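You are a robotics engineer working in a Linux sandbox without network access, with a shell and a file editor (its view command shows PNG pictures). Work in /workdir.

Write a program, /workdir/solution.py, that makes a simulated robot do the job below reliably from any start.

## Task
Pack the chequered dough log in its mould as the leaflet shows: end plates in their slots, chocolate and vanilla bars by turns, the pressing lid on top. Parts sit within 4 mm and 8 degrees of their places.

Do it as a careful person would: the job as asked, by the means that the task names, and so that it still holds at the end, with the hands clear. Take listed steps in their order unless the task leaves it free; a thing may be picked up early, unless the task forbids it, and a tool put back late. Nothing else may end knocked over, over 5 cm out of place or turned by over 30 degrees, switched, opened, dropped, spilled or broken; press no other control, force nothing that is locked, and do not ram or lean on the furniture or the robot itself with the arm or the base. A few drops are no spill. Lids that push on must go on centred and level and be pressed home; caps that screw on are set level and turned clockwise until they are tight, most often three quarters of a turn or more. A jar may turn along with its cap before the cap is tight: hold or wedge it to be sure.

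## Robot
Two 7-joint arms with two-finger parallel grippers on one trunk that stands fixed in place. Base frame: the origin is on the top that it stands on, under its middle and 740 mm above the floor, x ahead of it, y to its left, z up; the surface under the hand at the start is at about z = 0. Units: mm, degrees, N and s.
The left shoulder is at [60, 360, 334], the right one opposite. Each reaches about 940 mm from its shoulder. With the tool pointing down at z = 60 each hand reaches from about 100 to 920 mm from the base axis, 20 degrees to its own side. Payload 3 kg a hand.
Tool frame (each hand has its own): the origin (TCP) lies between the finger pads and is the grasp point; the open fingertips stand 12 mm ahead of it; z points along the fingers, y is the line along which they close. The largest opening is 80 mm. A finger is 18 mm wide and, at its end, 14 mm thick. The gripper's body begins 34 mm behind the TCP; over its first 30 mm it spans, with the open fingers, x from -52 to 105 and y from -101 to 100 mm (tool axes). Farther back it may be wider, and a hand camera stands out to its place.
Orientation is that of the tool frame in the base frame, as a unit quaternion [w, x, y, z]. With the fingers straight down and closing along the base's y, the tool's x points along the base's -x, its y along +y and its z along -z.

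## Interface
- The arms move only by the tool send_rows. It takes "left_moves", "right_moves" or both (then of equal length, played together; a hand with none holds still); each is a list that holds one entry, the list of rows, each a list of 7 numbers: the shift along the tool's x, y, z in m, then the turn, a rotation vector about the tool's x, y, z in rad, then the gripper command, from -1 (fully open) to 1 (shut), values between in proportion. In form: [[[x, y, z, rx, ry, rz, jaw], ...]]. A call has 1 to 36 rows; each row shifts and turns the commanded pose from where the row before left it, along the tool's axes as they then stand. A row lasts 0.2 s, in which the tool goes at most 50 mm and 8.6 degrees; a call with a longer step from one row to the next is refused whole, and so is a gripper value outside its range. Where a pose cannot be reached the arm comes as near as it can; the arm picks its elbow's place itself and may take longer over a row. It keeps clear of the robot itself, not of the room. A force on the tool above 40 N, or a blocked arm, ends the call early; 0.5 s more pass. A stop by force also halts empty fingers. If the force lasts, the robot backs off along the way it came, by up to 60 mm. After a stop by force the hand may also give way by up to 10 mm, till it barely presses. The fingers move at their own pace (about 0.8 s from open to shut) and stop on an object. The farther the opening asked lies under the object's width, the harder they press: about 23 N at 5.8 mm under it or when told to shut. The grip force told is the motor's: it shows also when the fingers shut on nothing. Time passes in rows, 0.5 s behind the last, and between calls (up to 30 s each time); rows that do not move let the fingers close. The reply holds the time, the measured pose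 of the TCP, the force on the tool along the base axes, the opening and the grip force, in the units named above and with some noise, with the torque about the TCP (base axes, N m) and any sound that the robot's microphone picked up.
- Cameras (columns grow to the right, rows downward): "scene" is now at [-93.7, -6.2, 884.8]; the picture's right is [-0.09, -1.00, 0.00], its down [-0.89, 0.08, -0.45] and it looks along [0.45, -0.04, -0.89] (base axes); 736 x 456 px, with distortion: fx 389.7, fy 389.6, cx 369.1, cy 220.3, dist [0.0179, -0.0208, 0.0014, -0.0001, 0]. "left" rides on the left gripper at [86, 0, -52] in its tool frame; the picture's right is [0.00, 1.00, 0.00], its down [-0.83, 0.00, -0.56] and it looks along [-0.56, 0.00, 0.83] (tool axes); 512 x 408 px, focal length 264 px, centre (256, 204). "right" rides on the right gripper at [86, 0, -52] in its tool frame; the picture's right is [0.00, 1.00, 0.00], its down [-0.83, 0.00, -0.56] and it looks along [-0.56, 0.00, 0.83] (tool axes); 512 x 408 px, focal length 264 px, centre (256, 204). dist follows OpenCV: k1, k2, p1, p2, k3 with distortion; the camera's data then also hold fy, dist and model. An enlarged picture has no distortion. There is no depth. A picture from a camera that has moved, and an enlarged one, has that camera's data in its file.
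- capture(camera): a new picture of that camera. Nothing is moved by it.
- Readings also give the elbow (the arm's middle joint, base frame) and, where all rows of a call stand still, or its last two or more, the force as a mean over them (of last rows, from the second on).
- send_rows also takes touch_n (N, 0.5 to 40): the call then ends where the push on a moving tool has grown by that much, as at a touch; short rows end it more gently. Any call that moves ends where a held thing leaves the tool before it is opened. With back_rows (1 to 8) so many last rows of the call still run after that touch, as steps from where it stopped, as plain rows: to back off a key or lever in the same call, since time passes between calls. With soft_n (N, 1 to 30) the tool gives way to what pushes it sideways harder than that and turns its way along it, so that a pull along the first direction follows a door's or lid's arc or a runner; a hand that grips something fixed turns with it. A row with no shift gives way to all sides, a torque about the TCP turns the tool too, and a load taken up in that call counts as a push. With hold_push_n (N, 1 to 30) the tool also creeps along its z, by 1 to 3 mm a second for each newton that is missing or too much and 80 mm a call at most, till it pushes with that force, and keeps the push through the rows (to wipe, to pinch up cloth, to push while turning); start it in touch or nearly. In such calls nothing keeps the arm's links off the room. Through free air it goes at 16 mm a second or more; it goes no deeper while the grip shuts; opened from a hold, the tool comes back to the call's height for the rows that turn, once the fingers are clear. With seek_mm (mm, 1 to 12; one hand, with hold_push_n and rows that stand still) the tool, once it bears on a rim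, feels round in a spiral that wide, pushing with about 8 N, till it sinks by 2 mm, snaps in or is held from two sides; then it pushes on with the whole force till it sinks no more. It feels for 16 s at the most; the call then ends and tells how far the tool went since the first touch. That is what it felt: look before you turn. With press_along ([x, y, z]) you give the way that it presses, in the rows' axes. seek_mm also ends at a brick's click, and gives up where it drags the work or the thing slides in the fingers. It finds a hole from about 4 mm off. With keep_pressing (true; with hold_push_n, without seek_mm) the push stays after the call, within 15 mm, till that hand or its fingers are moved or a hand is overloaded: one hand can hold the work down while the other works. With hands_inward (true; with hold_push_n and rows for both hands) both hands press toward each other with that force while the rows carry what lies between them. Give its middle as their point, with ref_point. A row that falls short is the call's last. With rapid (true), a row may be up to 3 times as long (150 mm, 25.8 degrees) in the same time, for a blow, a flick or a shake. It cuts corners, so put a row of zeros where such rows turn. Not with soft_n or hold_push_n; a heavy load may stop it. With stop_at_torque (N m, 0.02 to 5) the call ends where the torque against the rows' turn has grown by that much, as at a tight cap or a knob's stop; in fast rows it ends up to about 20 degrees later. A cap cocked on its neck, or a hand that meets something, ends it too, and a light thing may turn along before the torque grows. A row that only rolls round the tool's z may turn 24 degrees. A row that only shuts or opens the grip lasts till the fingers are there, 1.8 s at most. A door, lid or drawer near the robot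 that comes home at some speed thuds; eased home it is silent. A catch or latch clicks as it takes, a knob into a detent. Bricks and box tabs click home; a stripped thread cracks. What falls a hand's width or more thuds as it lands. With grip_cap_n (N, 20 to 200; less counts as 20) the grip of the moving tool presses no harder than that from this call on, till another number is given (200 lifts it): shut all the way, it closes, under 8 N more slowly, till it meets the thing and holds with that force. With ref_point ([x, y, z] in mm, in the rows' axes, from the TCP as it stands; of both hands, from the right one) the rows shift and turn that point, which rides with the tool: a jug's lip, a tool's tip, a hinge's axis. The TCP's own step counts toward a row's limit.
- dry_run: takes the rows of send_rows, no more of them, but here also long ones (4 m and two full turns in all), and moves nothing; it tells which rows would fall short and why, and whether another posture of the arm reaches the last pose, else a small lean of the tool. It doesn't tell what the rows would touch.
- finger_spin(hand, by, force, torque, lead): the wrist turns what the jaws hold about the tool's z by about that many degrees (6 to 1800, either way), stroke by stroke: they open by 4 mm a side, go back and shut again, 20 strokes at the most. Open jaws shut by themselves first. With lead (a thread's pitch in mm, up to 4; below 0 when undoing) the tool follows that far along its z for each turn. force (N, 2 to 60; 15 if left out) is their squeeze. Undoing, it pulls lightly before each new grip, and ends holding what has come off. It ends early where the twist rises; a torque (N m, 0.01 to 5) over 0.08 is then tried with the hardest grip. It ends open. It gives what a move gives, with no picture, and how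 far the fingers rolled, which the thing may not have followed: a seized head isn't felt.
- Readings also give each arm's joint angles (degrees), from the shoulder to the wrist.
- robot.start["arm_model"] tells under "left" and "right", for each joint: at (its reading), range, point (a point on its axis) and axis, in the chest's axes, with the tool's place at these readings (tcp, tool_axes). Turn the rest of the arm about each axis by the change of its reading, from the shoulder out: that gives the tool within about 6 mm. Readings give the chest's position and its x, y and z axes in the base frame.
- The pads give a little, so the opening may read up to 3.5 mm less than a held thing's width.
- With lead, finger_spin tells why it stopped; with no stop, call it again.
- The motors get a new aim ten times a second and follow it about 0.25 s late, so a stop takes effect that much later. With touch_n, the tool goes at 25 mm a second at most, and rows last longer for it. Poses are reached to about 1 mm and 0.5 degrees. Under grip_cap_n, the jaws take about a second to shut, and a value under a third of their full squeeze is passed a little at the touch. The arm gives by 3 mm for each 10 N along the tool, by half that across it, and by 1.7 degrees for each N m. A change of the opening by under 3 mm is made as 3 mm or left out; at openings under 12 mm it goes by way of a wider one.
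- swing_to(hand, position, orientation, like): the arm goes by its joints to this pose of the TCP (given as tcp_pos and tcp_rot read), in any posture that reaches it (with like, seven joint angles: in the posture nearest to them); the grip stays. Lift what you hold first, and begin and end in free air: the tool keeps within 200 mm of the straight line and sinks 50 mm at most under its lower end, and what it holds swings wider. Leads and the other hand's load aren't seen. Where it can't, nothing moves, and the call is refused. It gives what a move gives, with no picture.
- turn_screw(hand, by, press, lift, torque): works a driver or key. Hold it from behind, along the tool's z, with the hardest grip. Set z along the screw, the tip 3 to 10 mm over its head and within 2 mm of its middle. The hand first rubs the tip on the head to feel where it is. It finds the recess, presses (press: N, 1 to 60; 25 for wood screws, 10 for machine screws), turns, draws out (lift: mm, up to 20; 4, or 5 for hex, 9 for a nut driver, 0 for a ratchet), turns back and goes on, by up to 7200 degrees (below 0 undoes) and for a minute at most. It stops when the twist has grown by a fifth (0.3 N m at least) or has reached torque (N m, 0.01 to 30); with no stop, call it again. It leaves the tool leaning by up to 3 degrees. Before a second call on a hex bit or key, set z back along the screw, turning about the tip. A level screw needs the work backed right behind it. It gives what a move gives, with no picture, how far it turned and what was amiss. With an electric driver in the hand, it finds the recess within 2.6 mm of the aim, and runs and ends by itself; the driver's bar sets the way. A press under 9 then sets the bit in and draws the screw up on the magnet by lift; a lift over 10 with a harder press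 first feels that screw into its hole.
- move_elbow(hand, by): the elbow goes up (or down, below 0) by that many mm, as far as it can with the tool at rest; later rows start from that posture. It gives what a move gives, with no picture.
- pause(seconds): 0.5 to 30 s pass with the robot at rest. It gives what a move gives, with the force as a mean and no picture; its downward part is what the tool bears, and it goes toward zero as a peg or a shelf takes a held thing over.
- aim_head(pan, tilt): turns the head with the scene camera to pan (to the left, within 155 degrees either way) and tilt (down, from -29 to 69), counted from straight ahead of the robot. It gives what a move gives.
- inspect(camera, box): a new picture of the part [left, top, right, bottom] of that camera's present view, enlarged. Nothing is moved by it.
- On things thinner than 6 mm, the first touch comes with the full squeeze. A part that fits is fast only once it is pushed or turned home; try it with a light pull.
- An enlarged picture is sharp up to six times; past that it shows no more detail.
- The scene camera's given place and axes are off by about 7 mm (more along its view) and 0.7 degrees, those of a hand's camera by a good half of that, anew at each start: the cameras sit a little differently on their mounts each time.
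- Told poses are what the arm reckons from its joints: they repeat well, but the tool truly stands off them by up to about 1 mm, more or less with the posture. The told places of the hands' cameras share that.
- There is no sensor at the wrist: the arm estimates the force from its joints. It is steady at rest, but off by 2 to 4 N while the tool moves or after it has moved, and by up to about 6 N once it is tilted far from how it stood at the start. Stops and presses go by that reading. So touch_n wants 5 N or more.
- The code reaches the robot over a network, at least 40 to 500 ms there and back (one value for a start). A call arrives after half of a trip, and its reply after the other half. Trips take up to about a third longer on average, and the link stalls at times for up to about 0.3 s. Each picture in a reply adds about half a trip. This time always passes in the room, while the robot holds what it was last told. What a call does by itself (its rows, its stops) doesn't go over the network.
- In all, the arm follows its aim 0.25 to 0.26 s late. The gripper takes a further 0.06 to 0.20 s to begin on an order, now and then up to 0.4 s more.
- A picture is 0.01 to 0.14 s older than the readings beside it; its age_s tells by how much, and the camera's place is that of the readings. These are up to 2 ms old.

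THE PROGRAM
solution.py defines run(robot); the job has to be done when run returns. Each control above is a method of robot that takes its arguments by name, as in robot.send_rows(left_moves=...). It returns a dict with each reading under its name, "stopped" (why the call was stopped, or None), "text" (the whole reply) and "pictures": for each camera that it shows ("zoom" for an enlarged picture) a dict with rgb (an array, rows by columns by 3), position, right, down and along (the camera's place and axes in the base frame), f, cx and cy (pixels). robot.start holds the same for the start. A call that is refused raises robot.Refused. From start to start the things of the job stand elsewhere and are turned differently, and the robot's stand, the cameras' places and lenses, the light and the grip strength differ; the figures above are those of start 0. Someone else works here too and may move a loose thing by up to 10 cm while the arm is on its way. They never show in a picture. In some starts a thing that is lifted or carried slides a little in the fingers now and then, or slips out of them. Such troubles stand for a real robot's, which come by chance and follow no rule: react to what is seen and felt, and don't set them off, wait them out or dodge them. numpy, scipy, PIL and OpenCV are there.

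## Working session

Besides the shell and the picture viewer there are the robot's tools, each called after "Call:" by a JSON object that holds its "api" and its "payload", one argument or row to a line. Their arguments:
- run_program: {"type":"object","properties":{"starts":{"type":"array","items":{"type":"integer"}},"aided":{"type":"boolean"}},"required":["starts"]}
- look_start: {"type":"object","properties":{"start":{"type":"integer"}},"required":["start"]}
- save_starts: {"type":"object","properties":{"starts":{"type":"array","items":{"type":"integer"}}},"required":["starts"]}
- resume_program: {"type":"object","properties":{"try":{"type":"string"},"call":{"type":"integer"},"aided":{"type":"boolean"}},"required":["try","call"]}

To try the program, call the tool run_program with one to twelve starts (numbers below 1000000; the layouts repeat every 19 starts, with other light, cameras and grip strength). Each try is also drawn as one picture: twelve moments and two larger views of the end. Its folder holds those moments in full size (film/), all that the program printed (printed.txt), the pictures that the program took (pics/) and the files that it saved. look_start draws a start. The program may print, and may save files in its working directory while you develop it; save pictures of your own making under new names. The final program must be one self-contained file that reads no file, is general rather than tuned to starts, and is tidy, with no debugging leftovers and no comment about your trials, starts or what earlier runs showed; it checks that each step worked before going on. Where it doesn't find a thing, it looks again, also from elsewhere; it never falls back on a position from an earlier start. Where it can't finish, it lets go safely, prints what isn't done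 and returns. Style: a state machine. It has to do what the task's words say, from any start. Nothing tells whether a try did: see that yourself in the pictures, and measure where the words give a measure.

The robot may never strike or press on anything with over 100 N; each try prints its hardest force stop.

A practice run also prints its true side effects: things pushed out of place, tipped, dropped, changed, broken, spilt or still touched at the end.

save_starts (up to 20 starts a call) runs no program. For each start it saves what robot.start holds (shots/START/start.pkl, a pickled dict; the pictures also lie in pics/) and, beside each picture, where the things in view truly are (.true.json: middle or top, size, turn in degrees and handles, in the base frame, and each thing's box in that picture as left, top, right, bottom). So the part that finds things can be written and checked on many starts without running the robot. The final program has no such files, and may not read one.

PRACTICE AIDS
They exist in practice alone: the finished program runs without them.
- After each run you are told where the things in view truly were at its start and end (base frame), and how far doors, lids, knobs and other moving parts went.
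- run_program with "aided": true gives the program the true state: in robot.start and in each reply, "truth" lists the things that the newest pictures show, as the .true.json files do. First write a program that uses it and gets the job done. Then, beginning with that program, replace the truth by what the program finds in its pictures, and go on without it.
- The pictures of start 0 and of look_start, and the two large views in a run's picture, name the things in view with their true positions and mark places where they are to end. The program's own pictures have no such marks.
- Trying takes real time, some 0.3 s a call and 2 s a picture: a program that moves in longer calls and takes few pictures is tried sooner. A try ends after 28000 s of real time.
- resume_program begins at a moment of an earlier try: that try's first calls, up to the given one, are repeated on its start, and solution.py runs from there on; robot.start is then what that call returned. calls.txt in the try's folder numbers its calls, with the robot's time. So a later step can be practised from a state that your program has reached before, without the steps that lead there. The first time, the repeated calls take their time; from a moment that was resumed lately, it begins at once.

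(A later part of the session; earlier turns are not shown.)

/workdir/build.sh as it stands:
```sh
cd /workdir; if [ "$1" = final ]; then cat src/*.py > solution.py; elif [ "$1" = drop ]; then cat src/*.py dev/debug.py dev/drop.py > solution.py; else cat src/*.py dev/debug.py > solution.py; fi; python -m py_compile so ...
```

```bash
cd /workdir; cat src/g_job.py; cat dev/drop.py; cat dev/debug.py
```

```text
# ---------------------------------------------------------------- the job

class Job:
    """The state machine: each state is a method that does one step, checks it and gives the next state."""

    MOST_SETBACKS, MOST_ATTEMPTS = 30, 16     # in all, and for one place

    def __init__(self, robot):
        self.robot, self.bench = robot, Bench()
        self.arms, self.scene = [Arm(robot, 'right'), Arm(robot, 'left')], Camera(robot, 'scene')
        self.place = self.plan = None
        self.trail = []        # the tool's way since it shut on a part
        self.doubt = False     # whether something may have changed in the mould
        self.unfound = 0       # how many parts a whole search has failed to find

    def run(self):
        state, setbacks = self.get_bearings, 0
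        while state:
            try:
                state = state()
            except (Setback, self.robot.Refused) as trouble:
                print(f'setback in {state.__name__}: {trouble}')
                setbacks += 1
                state = None if state == self.finish else self.recover if setbacks < self.MOST_SETBACKS else self.finish
        left = [place.name for place in self.bench.open_places()]
        print('not done: ' + ', '.join(left) if left else 'the log is packed')

    # ---- getting about and looking

    def park(self, but=None):
        for arm in self.arms:
            if arm is not but:
                arm.swing(Arm.PARK, self.bench.bulk())

    def stand(self, arm, *way):
        """Swings an arm to the first pose of a way, in a posture from which it can follow the rest."""
        q, obstacles = arm.joints.postures(way[0]), self.bench.bulk()
        margin = arm.follow(q, list(way), obstacles.tall())[0]
        if not (margin > 3).any() or hand_shape(80).bulk.at(*glide(way[:1] + way)).gap(obstacles) < 15:
            raise Setback(f'the {arm.name} arm cannot get there')
        self.park(but=arm)
        arm.swing(q[np.argmin(posture_costs(q, margin))], obstacles)

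    def scene_view(self, pan=0.0):
        self.park()
        self.robot.aim_head(pan=pan, tilt=62.0)
        pose = Camera.pose_in(self.robot.capture(camera='scene')['pictures']['scene'])
        return self.scene.look(pose, block(*Bench.AREA.T, (0, 100)), tiles=2)

    def lookouts(self):
        """Views of the bench from one standpoint after another, each with what is known to be in its way."""
        yield self.scene_view(), [Thing(UPPER_ARM, frame(arm.shoulder)) for arm in self.arms]
        for (x, y, yaw), arm in itertools.product(((360, 200, 90), (400, 380, -90), (380, 100, 0)), self.arms):
            side = np.sign(arm.shoulder[1])
            with contextlib.suppress(Setback):
                self.stand(arm, flat(x, side * y, 330, side * yaw) @ DOWNWARD)
                yield arm.look(carry(arm.pose, block((-500, 100), (-400, 400), (330, 331))), tiles=2), [arm.hand]

    def look_round(self, arm, spot, yaw, points):
        """Three views of some points, from a hand that turns over a spot."""
        way, views = [flat(*spot[:2], height, yaw + by) @ DOWNWARD for height, by in ((220, -80), (160, 0), (170, 80))], []
        self.stand(arm, *way)
        for pose in way:
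            arm.move(pose, step=35)
            views.append(arm.look(points))
        return views

    def examine(self, shape, spot):
        """Seeks a fallen part about a spot, with whichever hand can turn over it."""
        arms = sorted(self.arms, key=lambda arm: -spot[1] * arm.shoulder[1])
        for shift, yaw, arm in itertools.product((0 * X, 60 * X, -60 * X), (0, 90, -90, 180), arms):
            with contextlib.suppress(Setback):
                views = self.look_round(arm, spot + shift, yaw, block(*around(spot, 90).T, (0, 100)))
                part = seek_tumbled(shape, views, around(spot, 70), self.bench.things())
                self.bench.loose += [part] if part else []
                return

    def calibrate(self, arm):
        """Finds the mould and the correction of an arm's camera from three sides of the mould."""
        mould = self.bench.mould
        views = self.look_round(arm, mould.pose[:3, 3], 0, mould.bulk.corners)
        if correct_camera(mould, views, (10, 10, 0.001, 0.001, 0.001, 3)) < 0.7:
            raise Setback(f'the {arm.name} camera does not show the mould where it was')

    def see_part(self, view):
        """Fits the part that is to be picked anew; gives by how many mm or degrees it is off from before."""
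        part, before = self.plan.part, self.plan.part.pose
        if settle(part, [view], self.bench.things(part) + [self.plan.arm.hand]) < SURE:
            part.pose = before
            self.bench.take(part)
            return np.inf
        return max(apart(before, part.pose))

    def see_held(self, view):
        """Finds how the part sits in the fingers."""
        plan = self.plan
        plan.part.pose = plan.arm.pose @ inverse(plan.grip)
        if settle_held(plan.part, view, plan.arm.hand) < (SURE if plan.arm.holds else 0.8):
            raise Setback(f'the {plan.part.shape.name} has slipped')
        plan.grip = inverse(plan.part.pose) @ plan.arm.pose

    def see_mould(self, views, cover):
        """Fits the mould anew; gives the motion from where it was thought to be."""
        mould = self.bench.mould
        known, others = mould.pose, self.bench.things(mould) + cover
        mould.pose = flat(*known[:2, 3], 0, yaw_of(known))
        if fit(mould, views, others, (3, 3, 0.7, 0.01, 0.01, 1), (3, 2, 1.2, 0.8)) < SURE:
            found = seek(MOULD, views[0], around(known[:3, 3], 120), cover)
            if not found:
                mould.pose = known
                raise Setback('the mould is not where it was')
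            mould.pose = nearest_twin(found[0].pose, known)
        return mould.pose @ inverse(known)

    # ---- the states

    def get_bearings(self):
        """Finds the mould and the leaflet, corrects the cameras on the mould, and takes stock."""
        bench = self.bench
        for view, cover in self.lookouts():
            found = seek(MOULD, view, np.array([[200, -400], [560, 400]]), cover)
            bench.fixtures += seek(LEAFLET, view, np.array([[380, -500], [720, 500]]), found + cover, bench.missing(LEAFLET))
            if found:
                break
        else:
            return self.finish
        bench.mould = Thing(MOULD, nearest_twin(found[0].pose, flat(0, 0, 0, 90)))
        for arm in self.arms:
            self.calibrate(arm)
        if view.camera is self.scene:
            correct_camera(bench.mould, [view], np.full(6, 0.001))
        for leaflet in bench.all_of(LEAFLET):
            settle(leaflet, [view], [bench.mould])
        bench.take_stock(view, cover)
        return self.search if bench.missing(BOARD) else self.choose

    def search(self):
        """Looks from one place after another till the boards and all parts that are still to be packed are known."""
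        bench, searched = self.bench, collections.defaultdict(list)
        for view, cover in self.lookouts():
            bench.take_stock(view, cover)
            for shape in [shape for shape in (PLATE, VANILLA, CHOCOLATE) if bench.missing(shape) > 0]:
                searched[shape].append(bench.patch_of(shape, view, cover, searched[shape]))
                self.examine(shape, searched[shape][-1])
            if not bench.shortfall() and not bench.missing(BOARD):
                break
        self.unfound = bench.shortfall()
        self.doubt = self.unfound > 0 and self.plan is not None
        return self.choose

    def choose(self):
        """Ticks off a part that sits in its place, or plans how to get one there."""
        bench = self.bench
        if not bench.open_places():
            return self.finish
        self.place = place = bench.open_places()[0]
        self.unfound = min(self.unfound, bench.shortfall())
        if self.doubt or bench.shortfall() > self.unfound:
            return self.revisit if self.doubt else self.search
        strays = [part for part in bench.all_of(place.shape) if bench.in_mould(part)]
        if strays and bench.fits(place, strays[0]):
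            bench.loose.remove(strays[0])
            place.sits = inverse(bench.mould.pose) @ strays[0].pose
            return self.choose
        bench.tried[place] += 1
        if bench.tried[place] > self.MOST_ATTEMPTS:
            return self.finish
        parts, seat = strays or bench.all_of(place.shape), bench.aim(place)
        plan = (strays and lane_push(bench, self.arms, strays[0], place)) or best_plan(bench, self.arms, parts, seat)
        if place.shape is PLATE:
            plan = plan or best_plan(bench, self.arms, parts, bench.ledge(place), PINCHES)
        elif not plan or bench.tried[place] % 5 == 0:
            plan = best_nudge(bench, self.arms, parts, seat) or plan
        elif plan.cost > AWKWARD:
            plan = best_nudge(bench, self.arms, parts, seat, plan.cost) or plan
        if not plan:
            return self.search
        self.plan = plan
        bench.tried[plan.manner] += 1
        return self.approach

    def approach(self):
        """Brings the hand over the part, and looks at that and its neighbours."""
        bench, plan = self.bench, self.plan
        arm, part = plan.arm, plan.part
        self.park(but=arm)
        arm.swing(plan.posture, bench.bulk())
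        arm.ready_jaws(plan.opening)
        area = around(part.pose[:3, 3], 130)
        view = arm.look(block(*area.T, (0, 60)))
        off = self.see_part(view)
        bench.take_stock(view, [arm.hand], area)
        self.doubt = bench.in_mould(part) and (isinstance(plan, Push) or part not in bench.loose)
        if off > 20 or part not in bench.loose:
            return self.choose
        self.vet_plan()
        return self.close_in if plan.opening else self.nudge

    def close_in(self):
        """Lines the hand up on the part by sight, from near."""
        plan = self.plan
        for _ in range(3):
            plan.arm.move(plan.way_in()[1], step=30)
            off = self.see_part(plan.arm.look(plan.part.bulk.grown(15).corners))
            if off > 25:
                raise Setback(f'the {plan.part.shape.name} is no longer where it was')
            self.vet_plan()
            if off < 3:
                break
        return self.nudge if isinstance(plan, Push) else self.grasp

    def vet_plan(self):
        plan, obstacles = self.plan, self.bench.bulk(self.plan.part)
        if plan.pick_gap(obstacles) < 0.5 or not plan.arm.can_follow(plan.way_ahead(obstacles)):
            raise Setback(f'the {plan.arm.name} hand has no room at the {plan.part.shape.name}')

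    def nudge(self):
        """Shoves or drags the part to where it is better placed, and looks where it has got to."""
        bench, plan = self.bench, self.plan
        arm, part = plan.arm, plan.part
        near, start, *way, back, _ = plan.way_ahead(bench.bulk(part))
        arm.move(near, between(near, start, 0.5))
        arm.ease(start)
        arm.set_jaws(plan.shut)
        arm.try_move(*way, touch_n=7)
        arm.set_jaws(plan.opening)
        short = frame((*(arm.pose - way[-1])[:2, 3], 0))
        part.pose, part.seen_from = short @ plan.track()[-1], np.inf
        back = arm.commanded @ inverse(way[-1]) @ back
        arm.move(back, at_height(back, CHECK), step=15)
        area = around(part.pose[:3, 3], 130)
        bench.take_stock(arm.look(block(*area.T, (0, 60))), [arm.hand], area)
        return self.choose

    def grasp(self):
        """Takes the part and lifts it."""
        bench, plan = self.bench, self.plan
        arm, part = plan.arm, plan.part
        arm.move(backed(plan.grasp, 24))
        arm.ease(plan.grasp)
        plan.grip = inverse(part.pose) @ backed(arm.pose, 0, -plan.aside)
        way_up = plan.way_up()
        self.trail = [plan.grasp, *way_up]
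        bench.take(part)
        arm.set_jaws(plan.hold.shut)
        arm.move(way_up[0], step=8)
        arm.move(way_up[1], step=20)
        self.see_held(arm.look(part.shape.bulk.grown(15).at(arm.pose @ inverse(plan.grip)).corners))
        return self.bring

    def bring(self):
        """Carries the part to just over the mould, and lines it up there by sight."""
        plan = self.plan
        arm, part = plan.arm, plan.part
        self.trail += plan.way_over(arm.commanded)
        arm.move(*self.trail[3:], step=22)
        height = 6 + (RIM if part.shape is PLATE else PLATE_TOP)
        for _ in range(3):
            arm.move(plan.level(plan.seat @ plan.grip, height), step=12)
            part.pose = arm.pose @ inverse(plan.grip)
            view = arm.look(bulk_of([part, self.bench.mould]).corners)
            self.see_held(view)
            plan.seat = self.see_mould([view], [part, arm.hand]) @ plan.seat
            if max(apart(arm.pose, at_height(plan.seat @ plan.grip, arm.pose[2, 3]))) < 2.5:
                return self.lower
        raise Setback(f'the {part.shape.name} does not keep still in the fingers')

    def lower(self):
        """Lowers the part to its seat and lets go."""
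        bench, plan = self.bench, self.plan
        arm, drop = plan.arm, plan.drop(bench.bulk())
        if drop > LONGEST_DROP:
            raise Setback(f'the {plan.part.shape.name} has slid too far in the fingers')
        release = raised(plan.seat @ plan.grip, drop)
        off_wall = frame(-0.06 * self.place.pose[1, 3] * bench.mould.pose[:3, 1])
        arm.move(at_height(off_wall @ release, arm.commanded[2, 3]))
        arm.ease(raised(off_wall @ release, 13))
        arm.move(raised(release, 12))
        arm.ease(release)
        self.doubt = plan.hold not in PINCHES
        self.let_go(arm)
        bench.loose += [] if self.doubt else [Thing(PLATE, plan.seat, tumbled=True)]
        return self.check if self.doubt else self.choose

    def let_go(self, arm):
        arm.set_jaws(self.plan.hold.loose)
        self.trail = []
        arm.move(raised(arm.commanded, 25), step=10)
        arm.move(at_height(arm.commanded, max(arm.pose[2, 3], PLATE_TOP + 50)))

    def revisit(self):
        """Brings a hand over the mould for another look into it."""
        mould = self.bench.mould.pose
        self.stand(self.plan.arm, *[overlook(mould @ frame((0, aside, 0)), mould @ TWINS[1]) for aside in (0, 60, -60)])
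        return self.check

    def check(self):
        """Looks into the mould from two sides, for the part that is in turn."""
        bench, arm = self.bench, self.plan.arm
        lane, views = self.place.pose[1, 3], []
        for aside in (lane, 60 if lane < 1 else -60):
            arm.try_move(overlook(bench.mould.pose @ frame((0, aside, 0)), arm.commanded))
            views.append(arm.look(bench.mould.bulk.corners))
        self.see_mould(views, [Thing(self.place.shape, bench.aim(self.place))])
        bench.review_mould(views)
        self.doubt = False
        return self.choose

    def recover(self):
        """Puts back what is still held, and gets the hand clear for a new look."""
        if self.plan:
            arm = self.plan.arm
            self.doubt |= np.linalg.norm((arm.pose - self.bench.mould.pose)[:2, 3]) < 130 and bool(self.trail)
            arm.try_move(backed(arm.pose, 25), at_height(backed(arm.pose, 25), max(arm.pose[2, 3] + 25, CHECK)), step=12)
        if self.trail:
            self.put_back()
        return self.choose if all(arm.camera.corrected for arm in self.arms) else self.get_bearings

    def put_back(self):
        """Goes back the way that the part came and opens there; a little higher if the part may have fallen."""
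        plan, (start, *way) = self.plan, self.trail
        arm = plan.arm
        reached = int(np.argmin([np.linalg.norm((pose - arm.pose)[:2, 3]) + apart(pose, arm.pose)[1] for pose in way[1:]]))
        arm.move(*[max(pose, plan.level(pose, CARRY), key=lambda T: T[2, 3]) for pose in way[reached + 1:0:-1]], step=22)
        arm.try_move(raised(start, 25), touch_n=7)
        if arm.holds:
            arm.try_move(raised(start, 1), touch_n=7)
        self.let_go(arm)

    def finish(self):
        if self.trail:
            self.put_back()
        self.park()


def run(robot):
    Job(robot).run()
# practice harness: lets go of parts on purpose, to practise finding and picking them up again
DROP_SHAPES, STOP_AFTER = (PLATE,), 2
_bring, _choose, HS = Job.bring, Job.choose, {'n': 0, 'rng': None}
def bring(self):
    plan = self.plan; arm = plan.arm
    HS['rng'] = HS['rng'] or np.random.default_rng(int(self.robot.start['pictures']['scene']['rgb'].sum()) % 100000)
    if plan.part.shape in DROP_SHAPES and HS['n'] < 2 and not plan.part.tumbled:
        HS['n'] += 1; u = HS['rng'].random()
        self.trail += plan.way_over(arm.commanded)
        way = glide(self.trail[1:], 12)
        k = int(u * (len(way) - 3))
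        if way[k][2, 3] < arm.pose[2, 3] - 5: arm.move(way[k])
        else: arm.move(*way[max(i for i in range(k + 1) if apart(way[i], arm.pose)[0] < 13 or i == 0):k + 1][::2], way[k])
        arm.opening = plan.hold.loose; arm.try_move(way[k + 1], way[k + 2], step=15); arm.set_jaws(0.0)
        log('   HARNESS let go at', arm.pose[:3, 3], f'u={u:.2f}')
        raise Setback('let go on purpose')
    return _bring(self)
def choose(self):
    if len(self.bench.places) - len(self.bench.open_places()) >= STOP_AFTER: return self.finish
    return _choose(self)
Job.bring, Job.choose = bring, choose


# ======== development only
import time, pickle, traceback
np.set_printoptions(precision=1, suppress=True, linewidth=200)
LOG = open('log.txt', 'w'); DBG = {'truth': None, 'n': 0, 'clock': 0, 'fits': []}
def log(*a): print(*a, file=LOG, flush=True)
def six(T): return np.array([*T[:3, 3], *turn_vector(T[:3, :3])])
KIND = {'chocolate dough bar': CHOCOLATE, 'vanilla dough bar': VANILLA, 'end plate': PLATE, 'pressing lid': LID, 'log mould': MOULD, 'dough bar board': BOARD, 'mould parts board': BOARD}
def err(t):
    c = [q for q in DBG['truth'] or [] if KIND.get(q['name']) and KIND[q['name']].name == t.shape.name]
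    if not c: return ''
    q = min(c, key=lambda q: np.linalg.norm(np.array(q['centre']) - t.pose[:3, 3]))
    return f"err {t.pose[:3,3] - q['centre'] + (0, 0, 43 * (t.shape is MOULD))} {(yaw_of(t.pose) - q['yaw'] + 90) % 180 - 90:.1f} tilt {tilt_of(t.pose):.1f}/{q['tilt']}"
class Spy:
    def __init__(s, r): s.r = r; s.start = r.start; s.Refused = r.Refused
    def __getattr__(s, name):
        def call(**kw):
            r = getattr(s.r, name)(**kw); DBG['n'] += 1
            DBG['clock'] = r.get('clock', DBG['clock'])
            if 'truth' in r and r.get('pictures'): DBG['truth'] = r['truth']
            DBG['last'] = r if 'clock' in r else DBG.get('last')
            if r.get('stopped'): log('   STOPPED', name, r['stopped'])
            if name == 'dry_run': log('   dry', r['text'][:200])
            return r
        return call
def wrap(owner, name, after):
    f = getattr(owner, name) if owner else globals()[name]
    def g(*a, **k):
        r = f(*a, **k); after(r, *a, **k); return r
    g.__name__ = name
    setattr(owner, name, g) if owner else globals().__setitem__(name, g)
wrap(Job, 'examine', lambda r, job, shape, spot: log('   examined', shape.name, spot))
def after_move(r, arm, *way, **k):
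    L = DBG['last']; e = arm.pose @ inverse(way[-1])
    log(f"   #{DBG['n']} {arm.name[0]} to {way[-1][:3,3]} off {arm.pose[:3,3] - way[-1][:3,3]} {turn_vector(e[:3,:3])} F {L[arm.name + '_wrist_force']} w {arm.width} {L[arm.name + '_grasp_force']}")
wrap(Arm, 'try_move', after_move)
wrap(Arm, 'swing', lambda r, arm, goal, o: np.abs(goal - Arm.PARK).max() > 1 and log(f"   #{DBG['n']} swing {arm.name} {goal.round()} off {np.abs(arm.q - goal).max():.1f}"))
def drawn(view, t, others):
    im = view.__dict__.setdefault('im', np.clip(view.rgb - 8, 0, 255).astype('u1')[:, :, ::-1].copy())
    P, N, off, c, g = view.match(t, others, 1.0)
    for q, k in zip(view.pixels(carry(inverse(view.pose), P))[0], (c > FAINT) & (np.abs(off) < .3 + .6 * g)):
        cv2.circle(im, (int(q[0] * 16), int(q[1] * 16)), 14, (0, 255, 0) if k else (0, 0, 255), -1, cv2.LINE_AA, shift=4)
    cv2.imwrite(f'v{view.n:03d}.jpg', im)
wrap(View, '__init__', lambda r, v, *a: setattr(v, 'n', DBG['n']))
DEPTH = [0]
def traced(name, views_of, others_of):
    f = globals()[name]
    def g(t, *a, **k):
        DEPTH[0] += 1; first = t.pose
        try: r = f(t, *a, **k)
        finally: DEPTH[0] -= 1
        if not DEPTH[0]:
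            v = views_of(a)[0]; drawn(v, t, others_of(a))
            log(f"   v{v.n} {name} {t.shape.name} {r:.2f} at {t.pose[:3,3]} moved {six(inverse(t.pose if first is None else first) @ t.pose)} {err(t)}", 'TUMBLED' * t.tumbled, six(v.camera.fix).round(2) if name == 'correct_camera' else '')
            DBG['fits'].append((v.n, name, t.shape.name, first, t.pose, v.camera.fix, [(o.shape.name, o.pose) for o in others_of(a)]))
        return r
    globals()[name] = g
traced('best_fit', lambda a: a[0], lambda a: a[1]); traced('fit', lambda a: a[0], lambda a: a[1]); traced('settle', lambda a: a[0], lambda a: a[1])
traced('settle_held', lambda a: [a[0]], lambda a: [a[1]]); traced('correct_camera', lambda a: a[0], lambda a: [])
wrap(Job, 'choose', lambda r, job: r.__name__ == 'approach' and (lambda p: log('   plan', p.arm.name, p.part.pose[:3, 3], f'cost {p.cost:.0f}', *((type(p).__name__, six(p.track()[-1]), p.yaw, p.lean, p.rise) if isinstance(p, Push) else (six(p.grip @ DOWNWARD), p.opening, p.aside))))(job.plan))
def state(name):
    f = getattr(Job, name)
    def g(self):
        log(f"{name} #{DBG['n']} t={DBG['clock']:.0f} cpu={time.process_time():.0f}", self.place and self.place.name)
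        try: return f(self)
        except Exception as e: log('  !!', repr(e)); raise
    g.__name__ = name; setattr(Job, name, g)
for n in ('get_bearings', 'search', 'choose', 'approach', 'close_in', 'grasp', 'bring', 'lower', 'check', 'recover', 'finish', 'nudge', 'put_back', 'revisit'):
    if hasattr(Job, n): state(n)
def run(robot):
    job = Job(Spy(robot))
    try: job.run()
    except Exception: log(traceback.format_exc()); print(traceback.format_exc()[-600:])
    pickle.dump(DBG['fits'], open('fits.pkl', 'wb'))
```

```bash
cd /workdir; ls runs/026_start4 runs/026_start4/film | head -80; cat dev/p6.py; cat dev/p7.py; cat dev/common.py
```

```text
runs/026_start4:
calls.txt
film
film.png
fits.pkl
log.txt
pics
printed.txt
solution.py
v009.jpg
v014.jpg
v025.jpg
v036.jpg
v039.jpg
v046.jpg
v062.jpg
v076.jpg
v081.jpg
v091.jpg
v094.jpg
v101.jpg
v116.jpg
v130.jpg
v134.jpg
v146.jpg
v149.jpg
v156.jpg
v159.jpg
v174.jpg
v177.jpg
v184.jpg
v188.jpg
v197.jpg
v212.jpg
v218.jpg
v224.jpg
v230.jpg
v236.jpg
v242.jpg
v248.jpg
v254.jpg
v260.jpg
v266.jpg
v272.jpg
v278.jpg
v284.jpg
v290.jpg
v296.jpg
v302.jpg

runs/026_start4/film:
00_0s.png
01_40s.png
02_91s.png
03_135s.png
04_181s.png
05_226s.png
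06_304s.png
07_378s.png
08_437s.png
09_489s.png
10_505s.png
11_525s.png
exec(open('/workdir/dev/common.py').read()); use('p2')
bench0=functools.cache(bench_of)
LYING=Shape('lying',[block((-32.5,32.5),(-41,41),(-2.5,2.5))],[((-32.5,32.5),(-41,41),(-2.5,2.5))])
def case(k):
    rng=np.random.default_rng(k); b=bench_of(int(rng.integers(19))); second=1
    plates=sorted(b.all_of(PLATE),key=lambda p:-p.pose[0,3])
    if second: b.take(plates[0]); b.places[0].sits=b.places[0].pose
    p=plates[second]; b.take(p)
    if b.mould.pose[1,0]<0: b.mould.pose=b.mould.pose@TWINS[1]
    ob=b.bulk()
    while 1:
        u=rng.random()**1.5; xy=p.pose[:2,3]*(1-u)+u*b.mould.pose[:2,3]+rng.normal(0,45,2); yaw=rng.random()*360
        T=come_to_rest(LYING,flat(*xy,120,yaw),ob)
        if tilt_of(T)<50 and LYING.bulk.at(raised(T,1.5)).gap(ob)>-1: break
    T=T@frame(R=turn(X,90.))
    t=Thing(PLATE,T,True); b.loose.append(t); return b,t
def brief(p,b):
    ob=b.bulk(p.part); return f'{p.arm.name[0]}{p.cost:.0f} e{int(p.hold.yaw>0)} p{tilt_of(p.grip):.0f} d{p.drop(ob):.0f} g{p.pick_gap(ob):.1f}'
if __name__=='__main__':
  for k in range(int(sys.argv[1]),int(sys.argv[2])):
    b,t=case(k); t0=time.time(); pl=b.open_places()[0]
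    p=best_plan(b,arms,[t],b.aim(pl)); ledge=b.mould.pose@frame((pl.pose[0,3]*52/SLOT,0,RIM+2.5),turn(X,90.))
    q=None if p else best_plan(b,arms,[t],ledge,PINCHES); at=t.pose; r=None
    if q: t.pose=ledge; r=best_plan(b,arms,[t],b.aim(pl)); r=r and brief(r,b); t.pose=at
    print(k,t.pose[:3,3],round(90-tilt_of(t.pose@frame(R=turn(Y,0.)))),round(tilt_of(t.pose@frame(R=turn(X,90.)))),brief(p,b) if p else 'via '+brief(q,b)+' > '+str(r) if q else 'NONE',f'{time.time()-t0:.0f}s',flush=True)
exec(open('/workdir/dev/common.py').read()); use('p6')
for k in map(int,sys.argv[1:]):
    b,t=case(k); ob=b.bulk(t); tall=ob.tall(); hold=HOLDS[PLATE][2]; out=[]
    for tw,pitch in itertools.product(range(4),hold.pitches):
        g=hold.grip(tw,pitch)
        if lean_of(t.pose@g)>70: continue
        for arm in arms:
            c,p=clearest_pick(arm,t,hold,g,ob)
            if not p: break
            up=p.way_up(); first,m,q=arm.through(p.way_in(),up,tall); s=f'{arm.name[0]}{tw}/{pitch}:'
            if not (m>3).any(): out.append(s+'reach'); continue
            for p.seat in [x for x in b.aim(b.open_places()[0])@TWINS if lean_of(x@g)<95]:
                d=p.drop(ob); side='out' if (p.seat@g)[1,2]>0 else 'in'
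                if d>14: s+=side+'D '; continue
                mm=[]
                for p.sense in SIGNS:
                    way=up[-1:]+p.way_on(up[-1],d)
                    mm.append('L' if p.load.at(*glide(way[:5],40,15)).gap(ob,8)<8 else round(np.minimum(m,arm.follow(q,way,tall)[0]).max()))
                s+=f'{side}{mm} '
            out.append(s)
    print(k,t.pose[:3,3],*out)
import pickle,json,time,sys,glob,os
for f in sorted(glob.glob('/workdir/src/[a-f]_*.py')): exec(compile(open(f).read(),f,'exec'))
np.set_printoptions(precision=2,suppress=True,linewidth=200)
class Cam:
    def __init__(s): s.fix=np.eye(4); s.corrected=False
KIND={'chocolate dough bar':CHOCOLATE,'vanilla dough bar':VANILLA,'end plate':PLATE,'pressing lid':LID,'log mould':MOULD,'leaflet':LEAFLET,'dough bar board':BOARD,'mould parts board':BOARD}
def true_things(T):
    out=[]
    for t in T:
        if t['name'] not in KIND: continue
        s=KIND[t['name']]; P=flat(*t['centre'],t['yaw'])
        if s in (MOULD,BOARD): P[2,3]=0
        if s is LEAFLET: P=at_height(P,0)@flat(0,-93.5,0)
        th=Thing(s,P); th.tilt=t.get('tilt',0); out.append(th)
    return out
def draw(view,things,others=(),scale=1,colour=(0,255,0)):
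    im=np.clip(view.rgb-8,0,255).astype('u1')[:,:,::-1].copy()
    if scale!=1: im=cv2.resize(im,None,fx=scale,fy=scale,interpolation=cv2.INTER_CUBIC)
    for t in things:
        P,N,off,c,g=view.match(t,[o for o in list(things)+list(others) if o is not t],1.0)
        at=view.pixels(carry(inverse(view.pose),P))[0]
        good=(c>FAINT)&(np.abs(off)<.3+.6*g)
        for q,k in zip((at+.5)*scale-.5,good): cv2.circle(im,(int(q[0]*16),int(q[1]*16)),16,colour if k else (0,0,255),-1,cv2.LINE_AA,shift=4)
    return im
def six(T): return np.array([*T[:3,3],*turn_vector(T[:3,:3])])
def sheet(ims,n,name='/workdir/dev/a.png'):
    H=max(i.shape[0] for i in ims); W=max(i.shape[1] for i in ims)
    out=np.zeros((H*((len(ims)+n-1)//n),W*n,3),np.uint8)
    for k,i in enumerate(ims): out[k//n*H:k//n*H+i.shape[0],k%n*W:k%n*W+i.shape[1]]=i
    cv2.imwrite(name,out)
def load_pic(run,n):
    f=glob.glob(f'{run}/pics/{n:03d}_zoom.json')[0]; p=json.load(open(f)); p['rgb']=cv2.imread(f[:-4]+'png')[:,:,::-1]; return p
def load_view(run,ns,fix=np.eye(4)):
    c=Cam(); c.fix=fix; return View(c,[load_pic(run,n) for n in ns])
def load_fits(run):
    run=glob.glob(f'/workdir/runs/{run}*')[0]; F=pickle.load(open(run+'/fits.pkl','rb'))
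    calls=[l.split() for l in open(run+'/calls.txt') if l[0].isdigit()]
    nums=sorted(int(os.path.basename(f)[:-10]) for f in glob.glob(run+'/pics/*_zoom.json'))
    ins=[int(c[0]) for c in calls if c[3]=='inspect']
    return run,F,dict(zip(ins,nums))
SH={s.name:s for s in(CHOCOLATE,VANILLA,PLATE,LID,MOULD,LEAFLET,BOARD,STAND)}
def others_of(L): return [Thing(SH.get(n) or hand_shape(17),P) for n,P in L]

def layout(n):
    out=[]
    for k in (n%19,n%19+19):
        for cam in('scene','left','right'):
            for t in true_things(json.load(open(f'/workdir/shots/{k}/pics/000_{cam}.true.json'))['things']):
                if all(o.shape is not t.shape or apart(o.pose,t.pose)[0]>10 for o in out) and abs(t.pose[1,3])<700: out.append(t)
    return out

def use(name): exec(open(f'/workdir/dev/{name}.py').read().split('\nif __name__')[0],globals())
```

View /workdir/runs/026_start4/film.png

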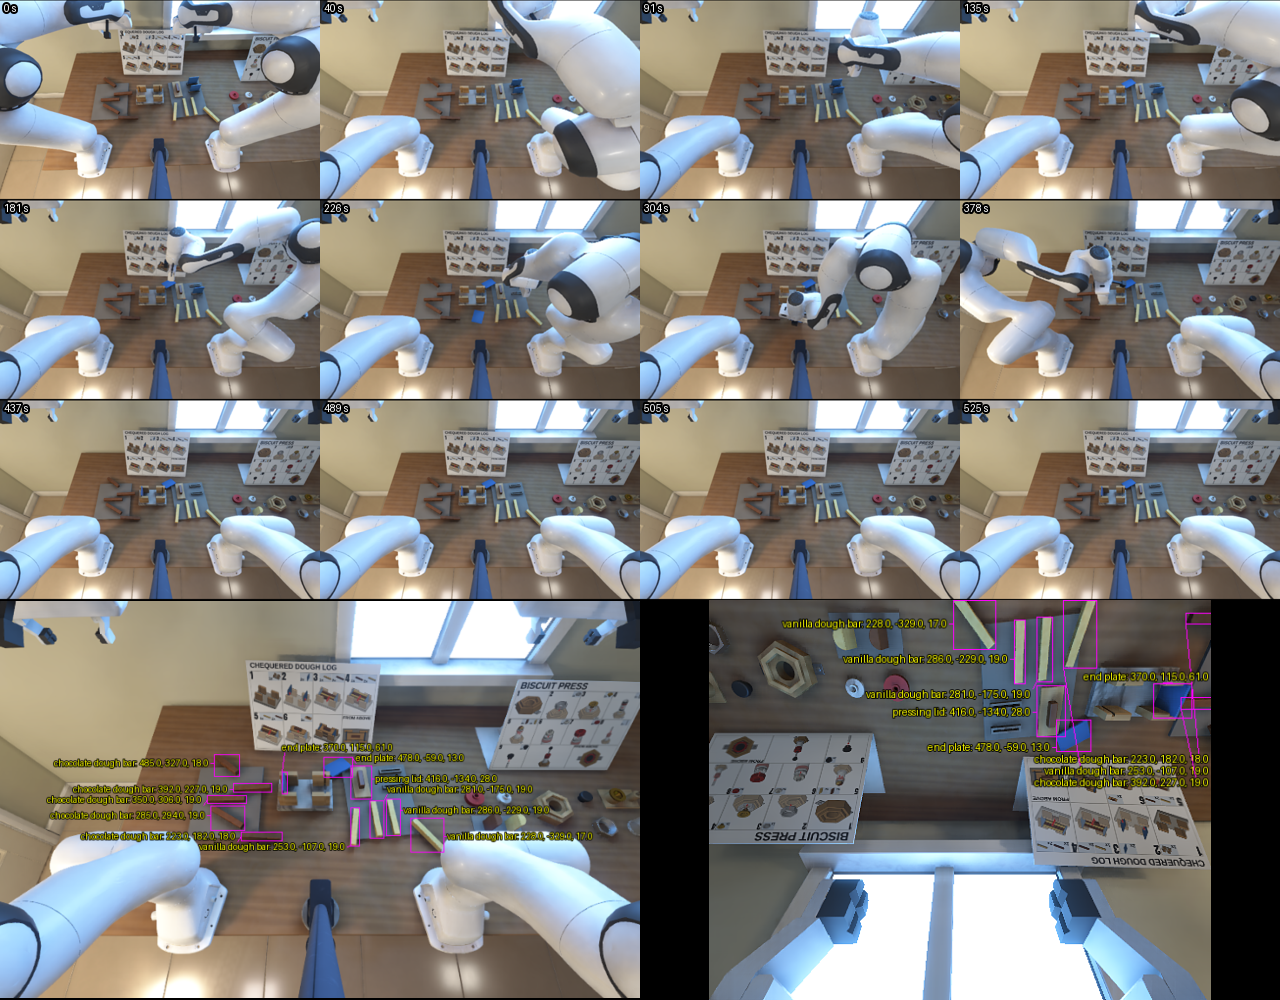

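```bash
cd /workdir; cat dev/p2.py; ls dev
```

```text
exec(open('/workdir/dev/common.py').read())
np.set_printoptions(precision=0)
class Rb: start=pickle.load(open('shots/0/start.pkl','rb'))
arms=[Arm(Rb,h) for h in('right','left')]
def bench_of(i):
    TT=layout(i); b=Bench(); b.mould=[t for t in TT if t.shape is MOULD][0]; b.mould.pose=b.mould.pose@TWINS[1]; b.fixtures=[t for t in TT if t.shape in (LEAFLET,BOARD)]; b.loose=[t for t in TT if t.shape in HOLDS]
    for t in b.loose:
        if 1<t.tilt<45:
            t.pose=min((frame(-d)@come_to_rest(t.shape,frame(d)@t.pose,bulk_of(b.fixtures)) for d in np.array([(x,y,0) for x in range(-4,5,2) for y in range(-4,5,2)],float)),key=lambda p:abs(tilt_of(p)-t.tilt))
    return b
def pack(b,out):
    for pl in b.open_places():
        S=b.aim(pl)
        for k in range(4):
            p=best_plan(b,arms,b.all_of(pl.shape),S)
            if p and p.cost<45: break
            t0=time.time(); n=best_nudge(b,arms,b.all_of(pl.shape),S,p.cost if p else np.inf)
            if not n: break
            end=slide(n.part,n.track(),b.bulk(n.part),13 if isinstance(n,Drag) else 3)
            out.append(f'{type(n).__name__}({n.part.pose[:2,3]}>{end[:2,3]} {n.arm.name[0]}{n.cost:.0f} s{getattr(n,"swing","")} y{n.yaw} l{n.lean} was {p and round(p.cost)} {time.time()-t0:.0f}s)'); n.part.pose=end
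        if p is None:
            out.append('NONE'+str([t.pose[:2,3] for t in b.all_of(pl.shape)])); b.loose.remove(b.all_of(pl.shape)[0])
        else:
            ob=b.bulk(p.part); d=p.drop(ob); g=p.pick_gap(ob)
            out.append(f'{p.arm.name[0]}{p.cost:.0f}'+(f'p{tilt_of(p.grip):.0f}' if tilt_of(p.grip)>1 else '')+(f'd{d:.1f}' if d>9.5 else '')+(f'g{g:.0f}' if g<5 else '')+(f'o{p.opening}' if p.opening!=p.hold.loose else '')); b.take(p.part)
        pl.sits=pl.pose
if __name__=='__main__':
  for i in map(int,sys.argv[1:]):
    b=bench_of(i); out=[]; t0=time.time(); nb=len(b.all_of(BOARD)); pack(b,out)
    print(i,f'b{nb}',round(time.time()-t0),*out,flush=True)
a.png
b.png
b1.py
b2.py
b3.py
b4.py
b5.py
c1.py
cases.pkl
common.py
debug.py
drop.py
e1.py
e10.py
e11.py
e2.py
e3.py
e4.py
e5.py
e6.py
e7.py
e8.py
e9.py
ed.py
fit_ml0.png
fit_ml1.png
fit_ml2.png
fit_ml3.png
fit_ml4.png
fit_mr0.png
fit_mr1.png
fit_mr2.png
fit_mr3.png
fit_mr4.png
fit_mr5.png
fit_mr6.png
h0.py
h1.py
h2.py
h3.py
h4.py
kin.py
l1.py
l2.py
lg.sh
lib0.py
lp.sh
m0.png
m1.png
m2.png
meas.py
meas2.py
p1.py
p2.py
p3.py
p4.py
p5.py
p6.py
p7.py
q1.py
r1.py
rect.py
refit.py
s0.py
s1.py
s2.py
s3.py
s4.py
src_021
t1.py
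tile.py
top.py
v1.py
v2.py
vs.py
```

```bash
cd /workdir; sh build.sh; export OMP_NUM_THREADS=1 OPENBLAS_NUM_THREADS=1; nohup python dev/p2.py 0 1 2 3 4 5 6 7 8 9 10 11 12 13 14 15 16 17 18 > dev/p2.out 2>&1 &
```

```text
1806 solution.py
```

Call:
{"api": "run_program", "payload": {
  "starts": [2,3,14,15],
  "aided": true
}}

```text
start 2: the program ran to its end; ended at 1869 s after 765 calls; force stops 0; side effects: none; picture: runs/027_start2/film.png
truly, at the start (base frame, mm): chocolate dough bar middle [270.0, 112.0, 9.0], turned -176.0 degrees; vanilla dough bar middle [222.0, -207.0, 19.0], turned -166.0 degrees; chocolate dough bar middle [304.0, 244.0, 19.0], turned -84.0 degrees; vanilla dough bar middle [289.0, -280.0, 19.0], turned 3.0 degrees; chocolate dough bar middle [353.0, 249.0, 19.0], turned -84.0 degrees; vanilla dough bar middle [291.0, -334.0, 19.0], turned 3.0 degrees; chocolate dough bar middle [384.0, 270.0, 19.0], turned -84.0 degrees; vanilla dough bar middle [222.0, -423.0, 9.0], turned -90.0 degrees; chocolate dough bar middle [462.0, 260.0, 19.0], turned -84.0 degrees; end plate middle [402.0, -357.0, 51.0], turned -87.0 degrees; end plate middle [462.0, -354.0, 51.0], turned -87.0 degrees; pressing lid middle [400.0, -227.0, 28.0], turned 95.0 degrees; leaflet middle [639.0, -43.0, 133.0], turned -96.0 degrees; mould parts board middle [360.0, -304.0, 12.0], turned -87.0 degrees; log mould middle [370.0, -50.0, 43.0], turned -90.0 degrees; dough bar board middle [353.0, 249.0, 5.0], turned -84.0 degrees
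truly, at the end (base frame, mm): chocolate dough bar middle [240.0, -81.0, 9.0], turned -150.0 degrees; vanilla dough bar middle [222.0, -207.0, 19.0], turned -166.0 degrees; chocolate dough bar middle [275.0, 153.0, 19.0], turned -87.0 degrees; vanilla dough bar middle [289.0, -280.0, 19.0], turned 3.0 degrees; chocolate dough bar middle [353.0, 249.0, 19.0], turned -84.0 degrees; vanilla dough bar middle [291.0, -334.0, 19.0], turned 3.0 degrees; chocolate dough bar middle [384.0, 270.0, 19.0], turned -84.0 degrees; vanilla dough bar middle [222.0, -423.0, 9.0], turned -90.0 degrees; chocolate dough bar middle [462.0, 260.0, 19.0], turned -84.0 degrees; end plate middle [371.0, -114.0, 61.0], turned 0.0 degrees; end plate middle [370.0, 15.0, 61.0], turned 0.0 degrees; pressing lid middle [400.0, -227.0, 28.0], turned 95.0 degrees
not done: bar 1 of layer 1, bar 2 of layer 1, bar 3 of layer 1, bar 1 of layer 2, bar 2 of layer 2, bar 3 of layer 2, bar 1 of layer 3, bar 2 of layer 3, bar 3 of layer 3, pressing lid

start 3: the program ran to its end; ended at 1087 s after 407 calls; force stops 0; side effects: none; picture: runs/027_start3/film.png
truly, at the start (base frame, mm): chocolate dough bar middle [204.0, 248.0, 9.0], turned -106.0 degrees; vanilla dough bar middle [255.0, -296.0, 18.0], turned 81.0 degrees; chocolate dough bar middle [297.0, 142.0, 19.0], turned -97.0 degrees; vanilla dough bar middle [306.0, -386.0, 19.0], turned 1.0 degrees; chocolate dough bar middle [346.0, 136.0, 19.0], turned -97.0 degrees; vanilla dough bar middle [307.0, -440.0, 19.0], turned 1.0 degrees; chocolate dough bar middle [396.0, 130.0, 19.0], turned -97.0 degrees; vanilla dough bar middle [308.0, -493.0, 19.0], turned 1.0 degrees; chocolate dough bar middle [402.0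, 22.0, 19.0], turned -28.0 degrees; end plate middle [418.0, -465.0, 51.0], turned -89.0 degrees; end plate middle [478.0, -464.0, 51.0], turned -89.0 degrees; pressing lid middle [443.0, -354.0, 28.0], turned 1.0 degrees; mould parts board middle [376.0, -411.0, 12.0], turned -89.0 degrees; leaflet middle [635.0, -212.0, 133.0], turned -92.0 degrees; log mould middle [370.0, -150.0, 43.0], turned -90.0 degrees; dough bar board middle [346.0, 136.0, 5.0], turned -97.0 degrees
truly, at the end (base frame, mm): chocolate dough bar middle [204.0, 248.0, 9.0], turned -106.0 degrees; vanilla dough bar middle [255.0, -296.0, 18.0], turned 81.0 degrees; chocolate dough bar middle [285.0, 21.0, 17.0], turned -124.0 degrees; vanilla dough bar middle [306.0, -386.0, 19.0], turned 1.0 degrees; chocolate dough bar middle [347.0, 148.0, 19.0], turned -98.0 degrees; vanilla dough bar middle [307.0, -440.0, 19.0], turned 1.0 degrees; chocolate dough bar middle [445.0, 93.0, 19.0], turned -156.0 degrees; vanilla dough bar middle [308.0, -493.0, 19.0], turned 1.0 degrees; chocolate dough bar middle [402.0, 22.0, 19.0], turned -28.0 degrees; end plate middle [370.0, -215.0, 61.0], turned 0.0 degrees; end plate middle [370.0, -85.0, 61.0], turned -180.0 degrees; pressing lid middle [443.0, -354.0, 28.0], turned 1.0 degrees
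not done: bar 1 of layer 1, bar 2 of layer 1, bar 3 of layer 1, bar 1 of layer 2, bar 2 of layer 2, bar 3 of layer 2, bar 1 of layer 3, bar 2 of layer 3, bar 3 of layer 3, pressing lid

start 14: the program ran to its end; ended at 1296 s after 481 calls; force stops 4, the hardest at 45 N; side effects: none; picture: runs/027_start14/film.png
truly, at the start (base frame, mm): chocolate dough bar middle [256.0, 284.0, 19.0], turned -123.0 degrees; vanilla dough bar middle [238.0, -219.0, 19.0], turned 155.0 degrees; chocolate dough bar middle [312.0, 197.0, 19.0], turned -96.0 degrees; vanilla dough bar middle [290.0, -283.0, 19.0], turned 0.0 degrees; chocolate dough bar middle [362.0, 191.0, 19.0], turned -96.0 degrees; vanilla dough bar middle [298.0, -339.0, 19.0], turned 176.0 degrees; chocolate dough bar middle [411.0, 186.0, 19.0], turned -96.0 degrees; vanilla dough bar middle [255.0, -426.0, 18.0], turned -103.0 degrees; chocolate dough bar middle [501.0, 232.0, 18.0], turned -142.0 degrees; end plate middle [400.0, -365.0, 51.0], turned -90.0 degrees; end plate middle [460.0, -365.0, 51.0], turned -90.0 degrees; pressing lid middle [446.0, -226.0, 28.0], turned 9.0 degrees; leaflet middle [636.0, -65.0, 133.0], turned -88.0 degrees; mould parts board middle [360.0, -310.0, 12.0], turned -90.0 degrees; dough bar board middle [362.0, 191.0, 5.0], turned -96.0 degrees; log mould middle [370.0, -50.0, 43.0], turned -90.0 degrees
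truly, at the end (base frame, mm): chocolate dough bar middle [256.0, 284.0, 19.0], turned -123.0 degrees; vanilla dough bar middle [238.0, -219.0, 19.0], turned 155.0 degrees; chocolate dough bar middle [268.0, 108.0, 19.0], turned -68.0 degrees; vanilla dough bar middle [290.0, -283.0, 19.0], turned 0.0 degrees; chocolate dough bar middle [321.0, 110.0, 19.0], turned -68.0 degrees; vanilla dough bar middle [298.0, -339.0, 19.0], turned 176.0 degrees; chocolate dough bar middle [452.0, 104.0, 22.0], turned -159.0 degrees; vanilla dough bar middle [255.0, -426.0, 18.0], turned -103.0 degrees; chocolate dough bar middle [502.0, 232.0, 18.0], turned -141.0 degrees; end plate middle [371.0, -115.0, 61.0], turned 0.0 degrees; end plate middle [371.0, 15.0, 61.0], turned -180.0 degrees; pressing lid middle [446.0, -226.0, 28.0], turned 9.0 degrees
setback in approach: the right hand has no room at the chocolate bar
not done: bar 1 of layer 1, bar 2 of layer 1, bar 3 of layer 1, bar 1 of layer 2, bar 2 of layer 2, bar 3 of layer 2, bar 1 of layer 3, bar 2 of layer 3, bar 3 of layer 3, pressing lid

start 15: the program ran to its end; ended at 1135 s after 380 calls; force stops 0; side effects: none; picture: runs/027_start15/film.png
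truly, at the start (base frame, mm): chocolate dough bar middle [191.0, 244.0, 18.0], turned 74.0 degrees; vanilla dough bar middle [184.0, -35.0, 9.0], turned 4.0 degrees; chocolate dough bar middle [244.0, 401.0, 19.0], turned -55.0 degrees; vanilla dough bar middle [252.0, -137.0, 19.0], turned 1.0 degrees; chocolate dough bar middle [295.0, 287.0, 19.0], turned 150.0 degrees; vanilla dough bar middle [264.0, -191.0, 19.0], turned -169.0 degrees; chocolate dough bar middle [374.0, 434.0, 19.0], turned 73.0 degrees; vanilla dough bar middle [188.0, -255.0, 18.0], turned 22.0 degrees; chocolate dough bar middle [419.0, 281.0, 19.0], turned -102.0 degrees; end plate middle [364.0, -216.0, 51.0], turned -89.0 degrees; end plate middle [424.0, -215.0, 51.0], turned -89.0 degrees; pressing lid middle [394.0, -67.0, 28.0], turned 25.0 degrees; leaflet middle [580.0, 84.0, 133.0], turned -90.0 degrees; dough bar board middle [308.0, 369.0, 5.0], turned -86.0 degrees; log mould middle [320.0, 100.0, 43.0], turned -90.0 degrees
truly, at the end (base frame, mm): chocolate dough bar middle [191.0, 244.0, 18.0], turned 74.0 degrees; vanilla dough bar middle [184.0, -35.0, 9.0], turned 4.0 degrees; chocolate dough bar middle [244.0, 401.0, 19.0], turned -55.0 degrees; vanilla dough bar middle [252.0, -137.0, 19.0], turned 1.0 degrees; chocolate dough bar middle [295.0, 287.0, 19.0], turned 150.0 degrees; vanilla dough bar middle [264.0, -191.0, 19.0], turned -169.0 degrees; chocolate dough bar middle [365.0, 369.0, 19.0], turned 20.0 degrees; vanilla dough bar middle [188.0, -255.0, 18.0], turned 22.0 degrees; chocolate dough bar middle [383.0, 289.0, 19.0], turned -102.0 degrees; end plate middle [321.0, 36.0, 61.0], turned 0.0 degrees; end plate middle [319.0, 165.0, 61.0], turned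 0.0 degrees; pressing lid middle [394.0, -67.0, 28.0], turned 25.0 degrees
setback in approach: the right hand has no room at the chocolate bar
not done: bar 1 of layer 1, bar 2 of layer 1, bar 3 of layer 1, bar 1 of layer 2, bar 2 of layer 2, bar 3 of layer 2, bar 1 of layer 3, bar 2 of layer 3, bar 3 of layer 3, pressing lid
```

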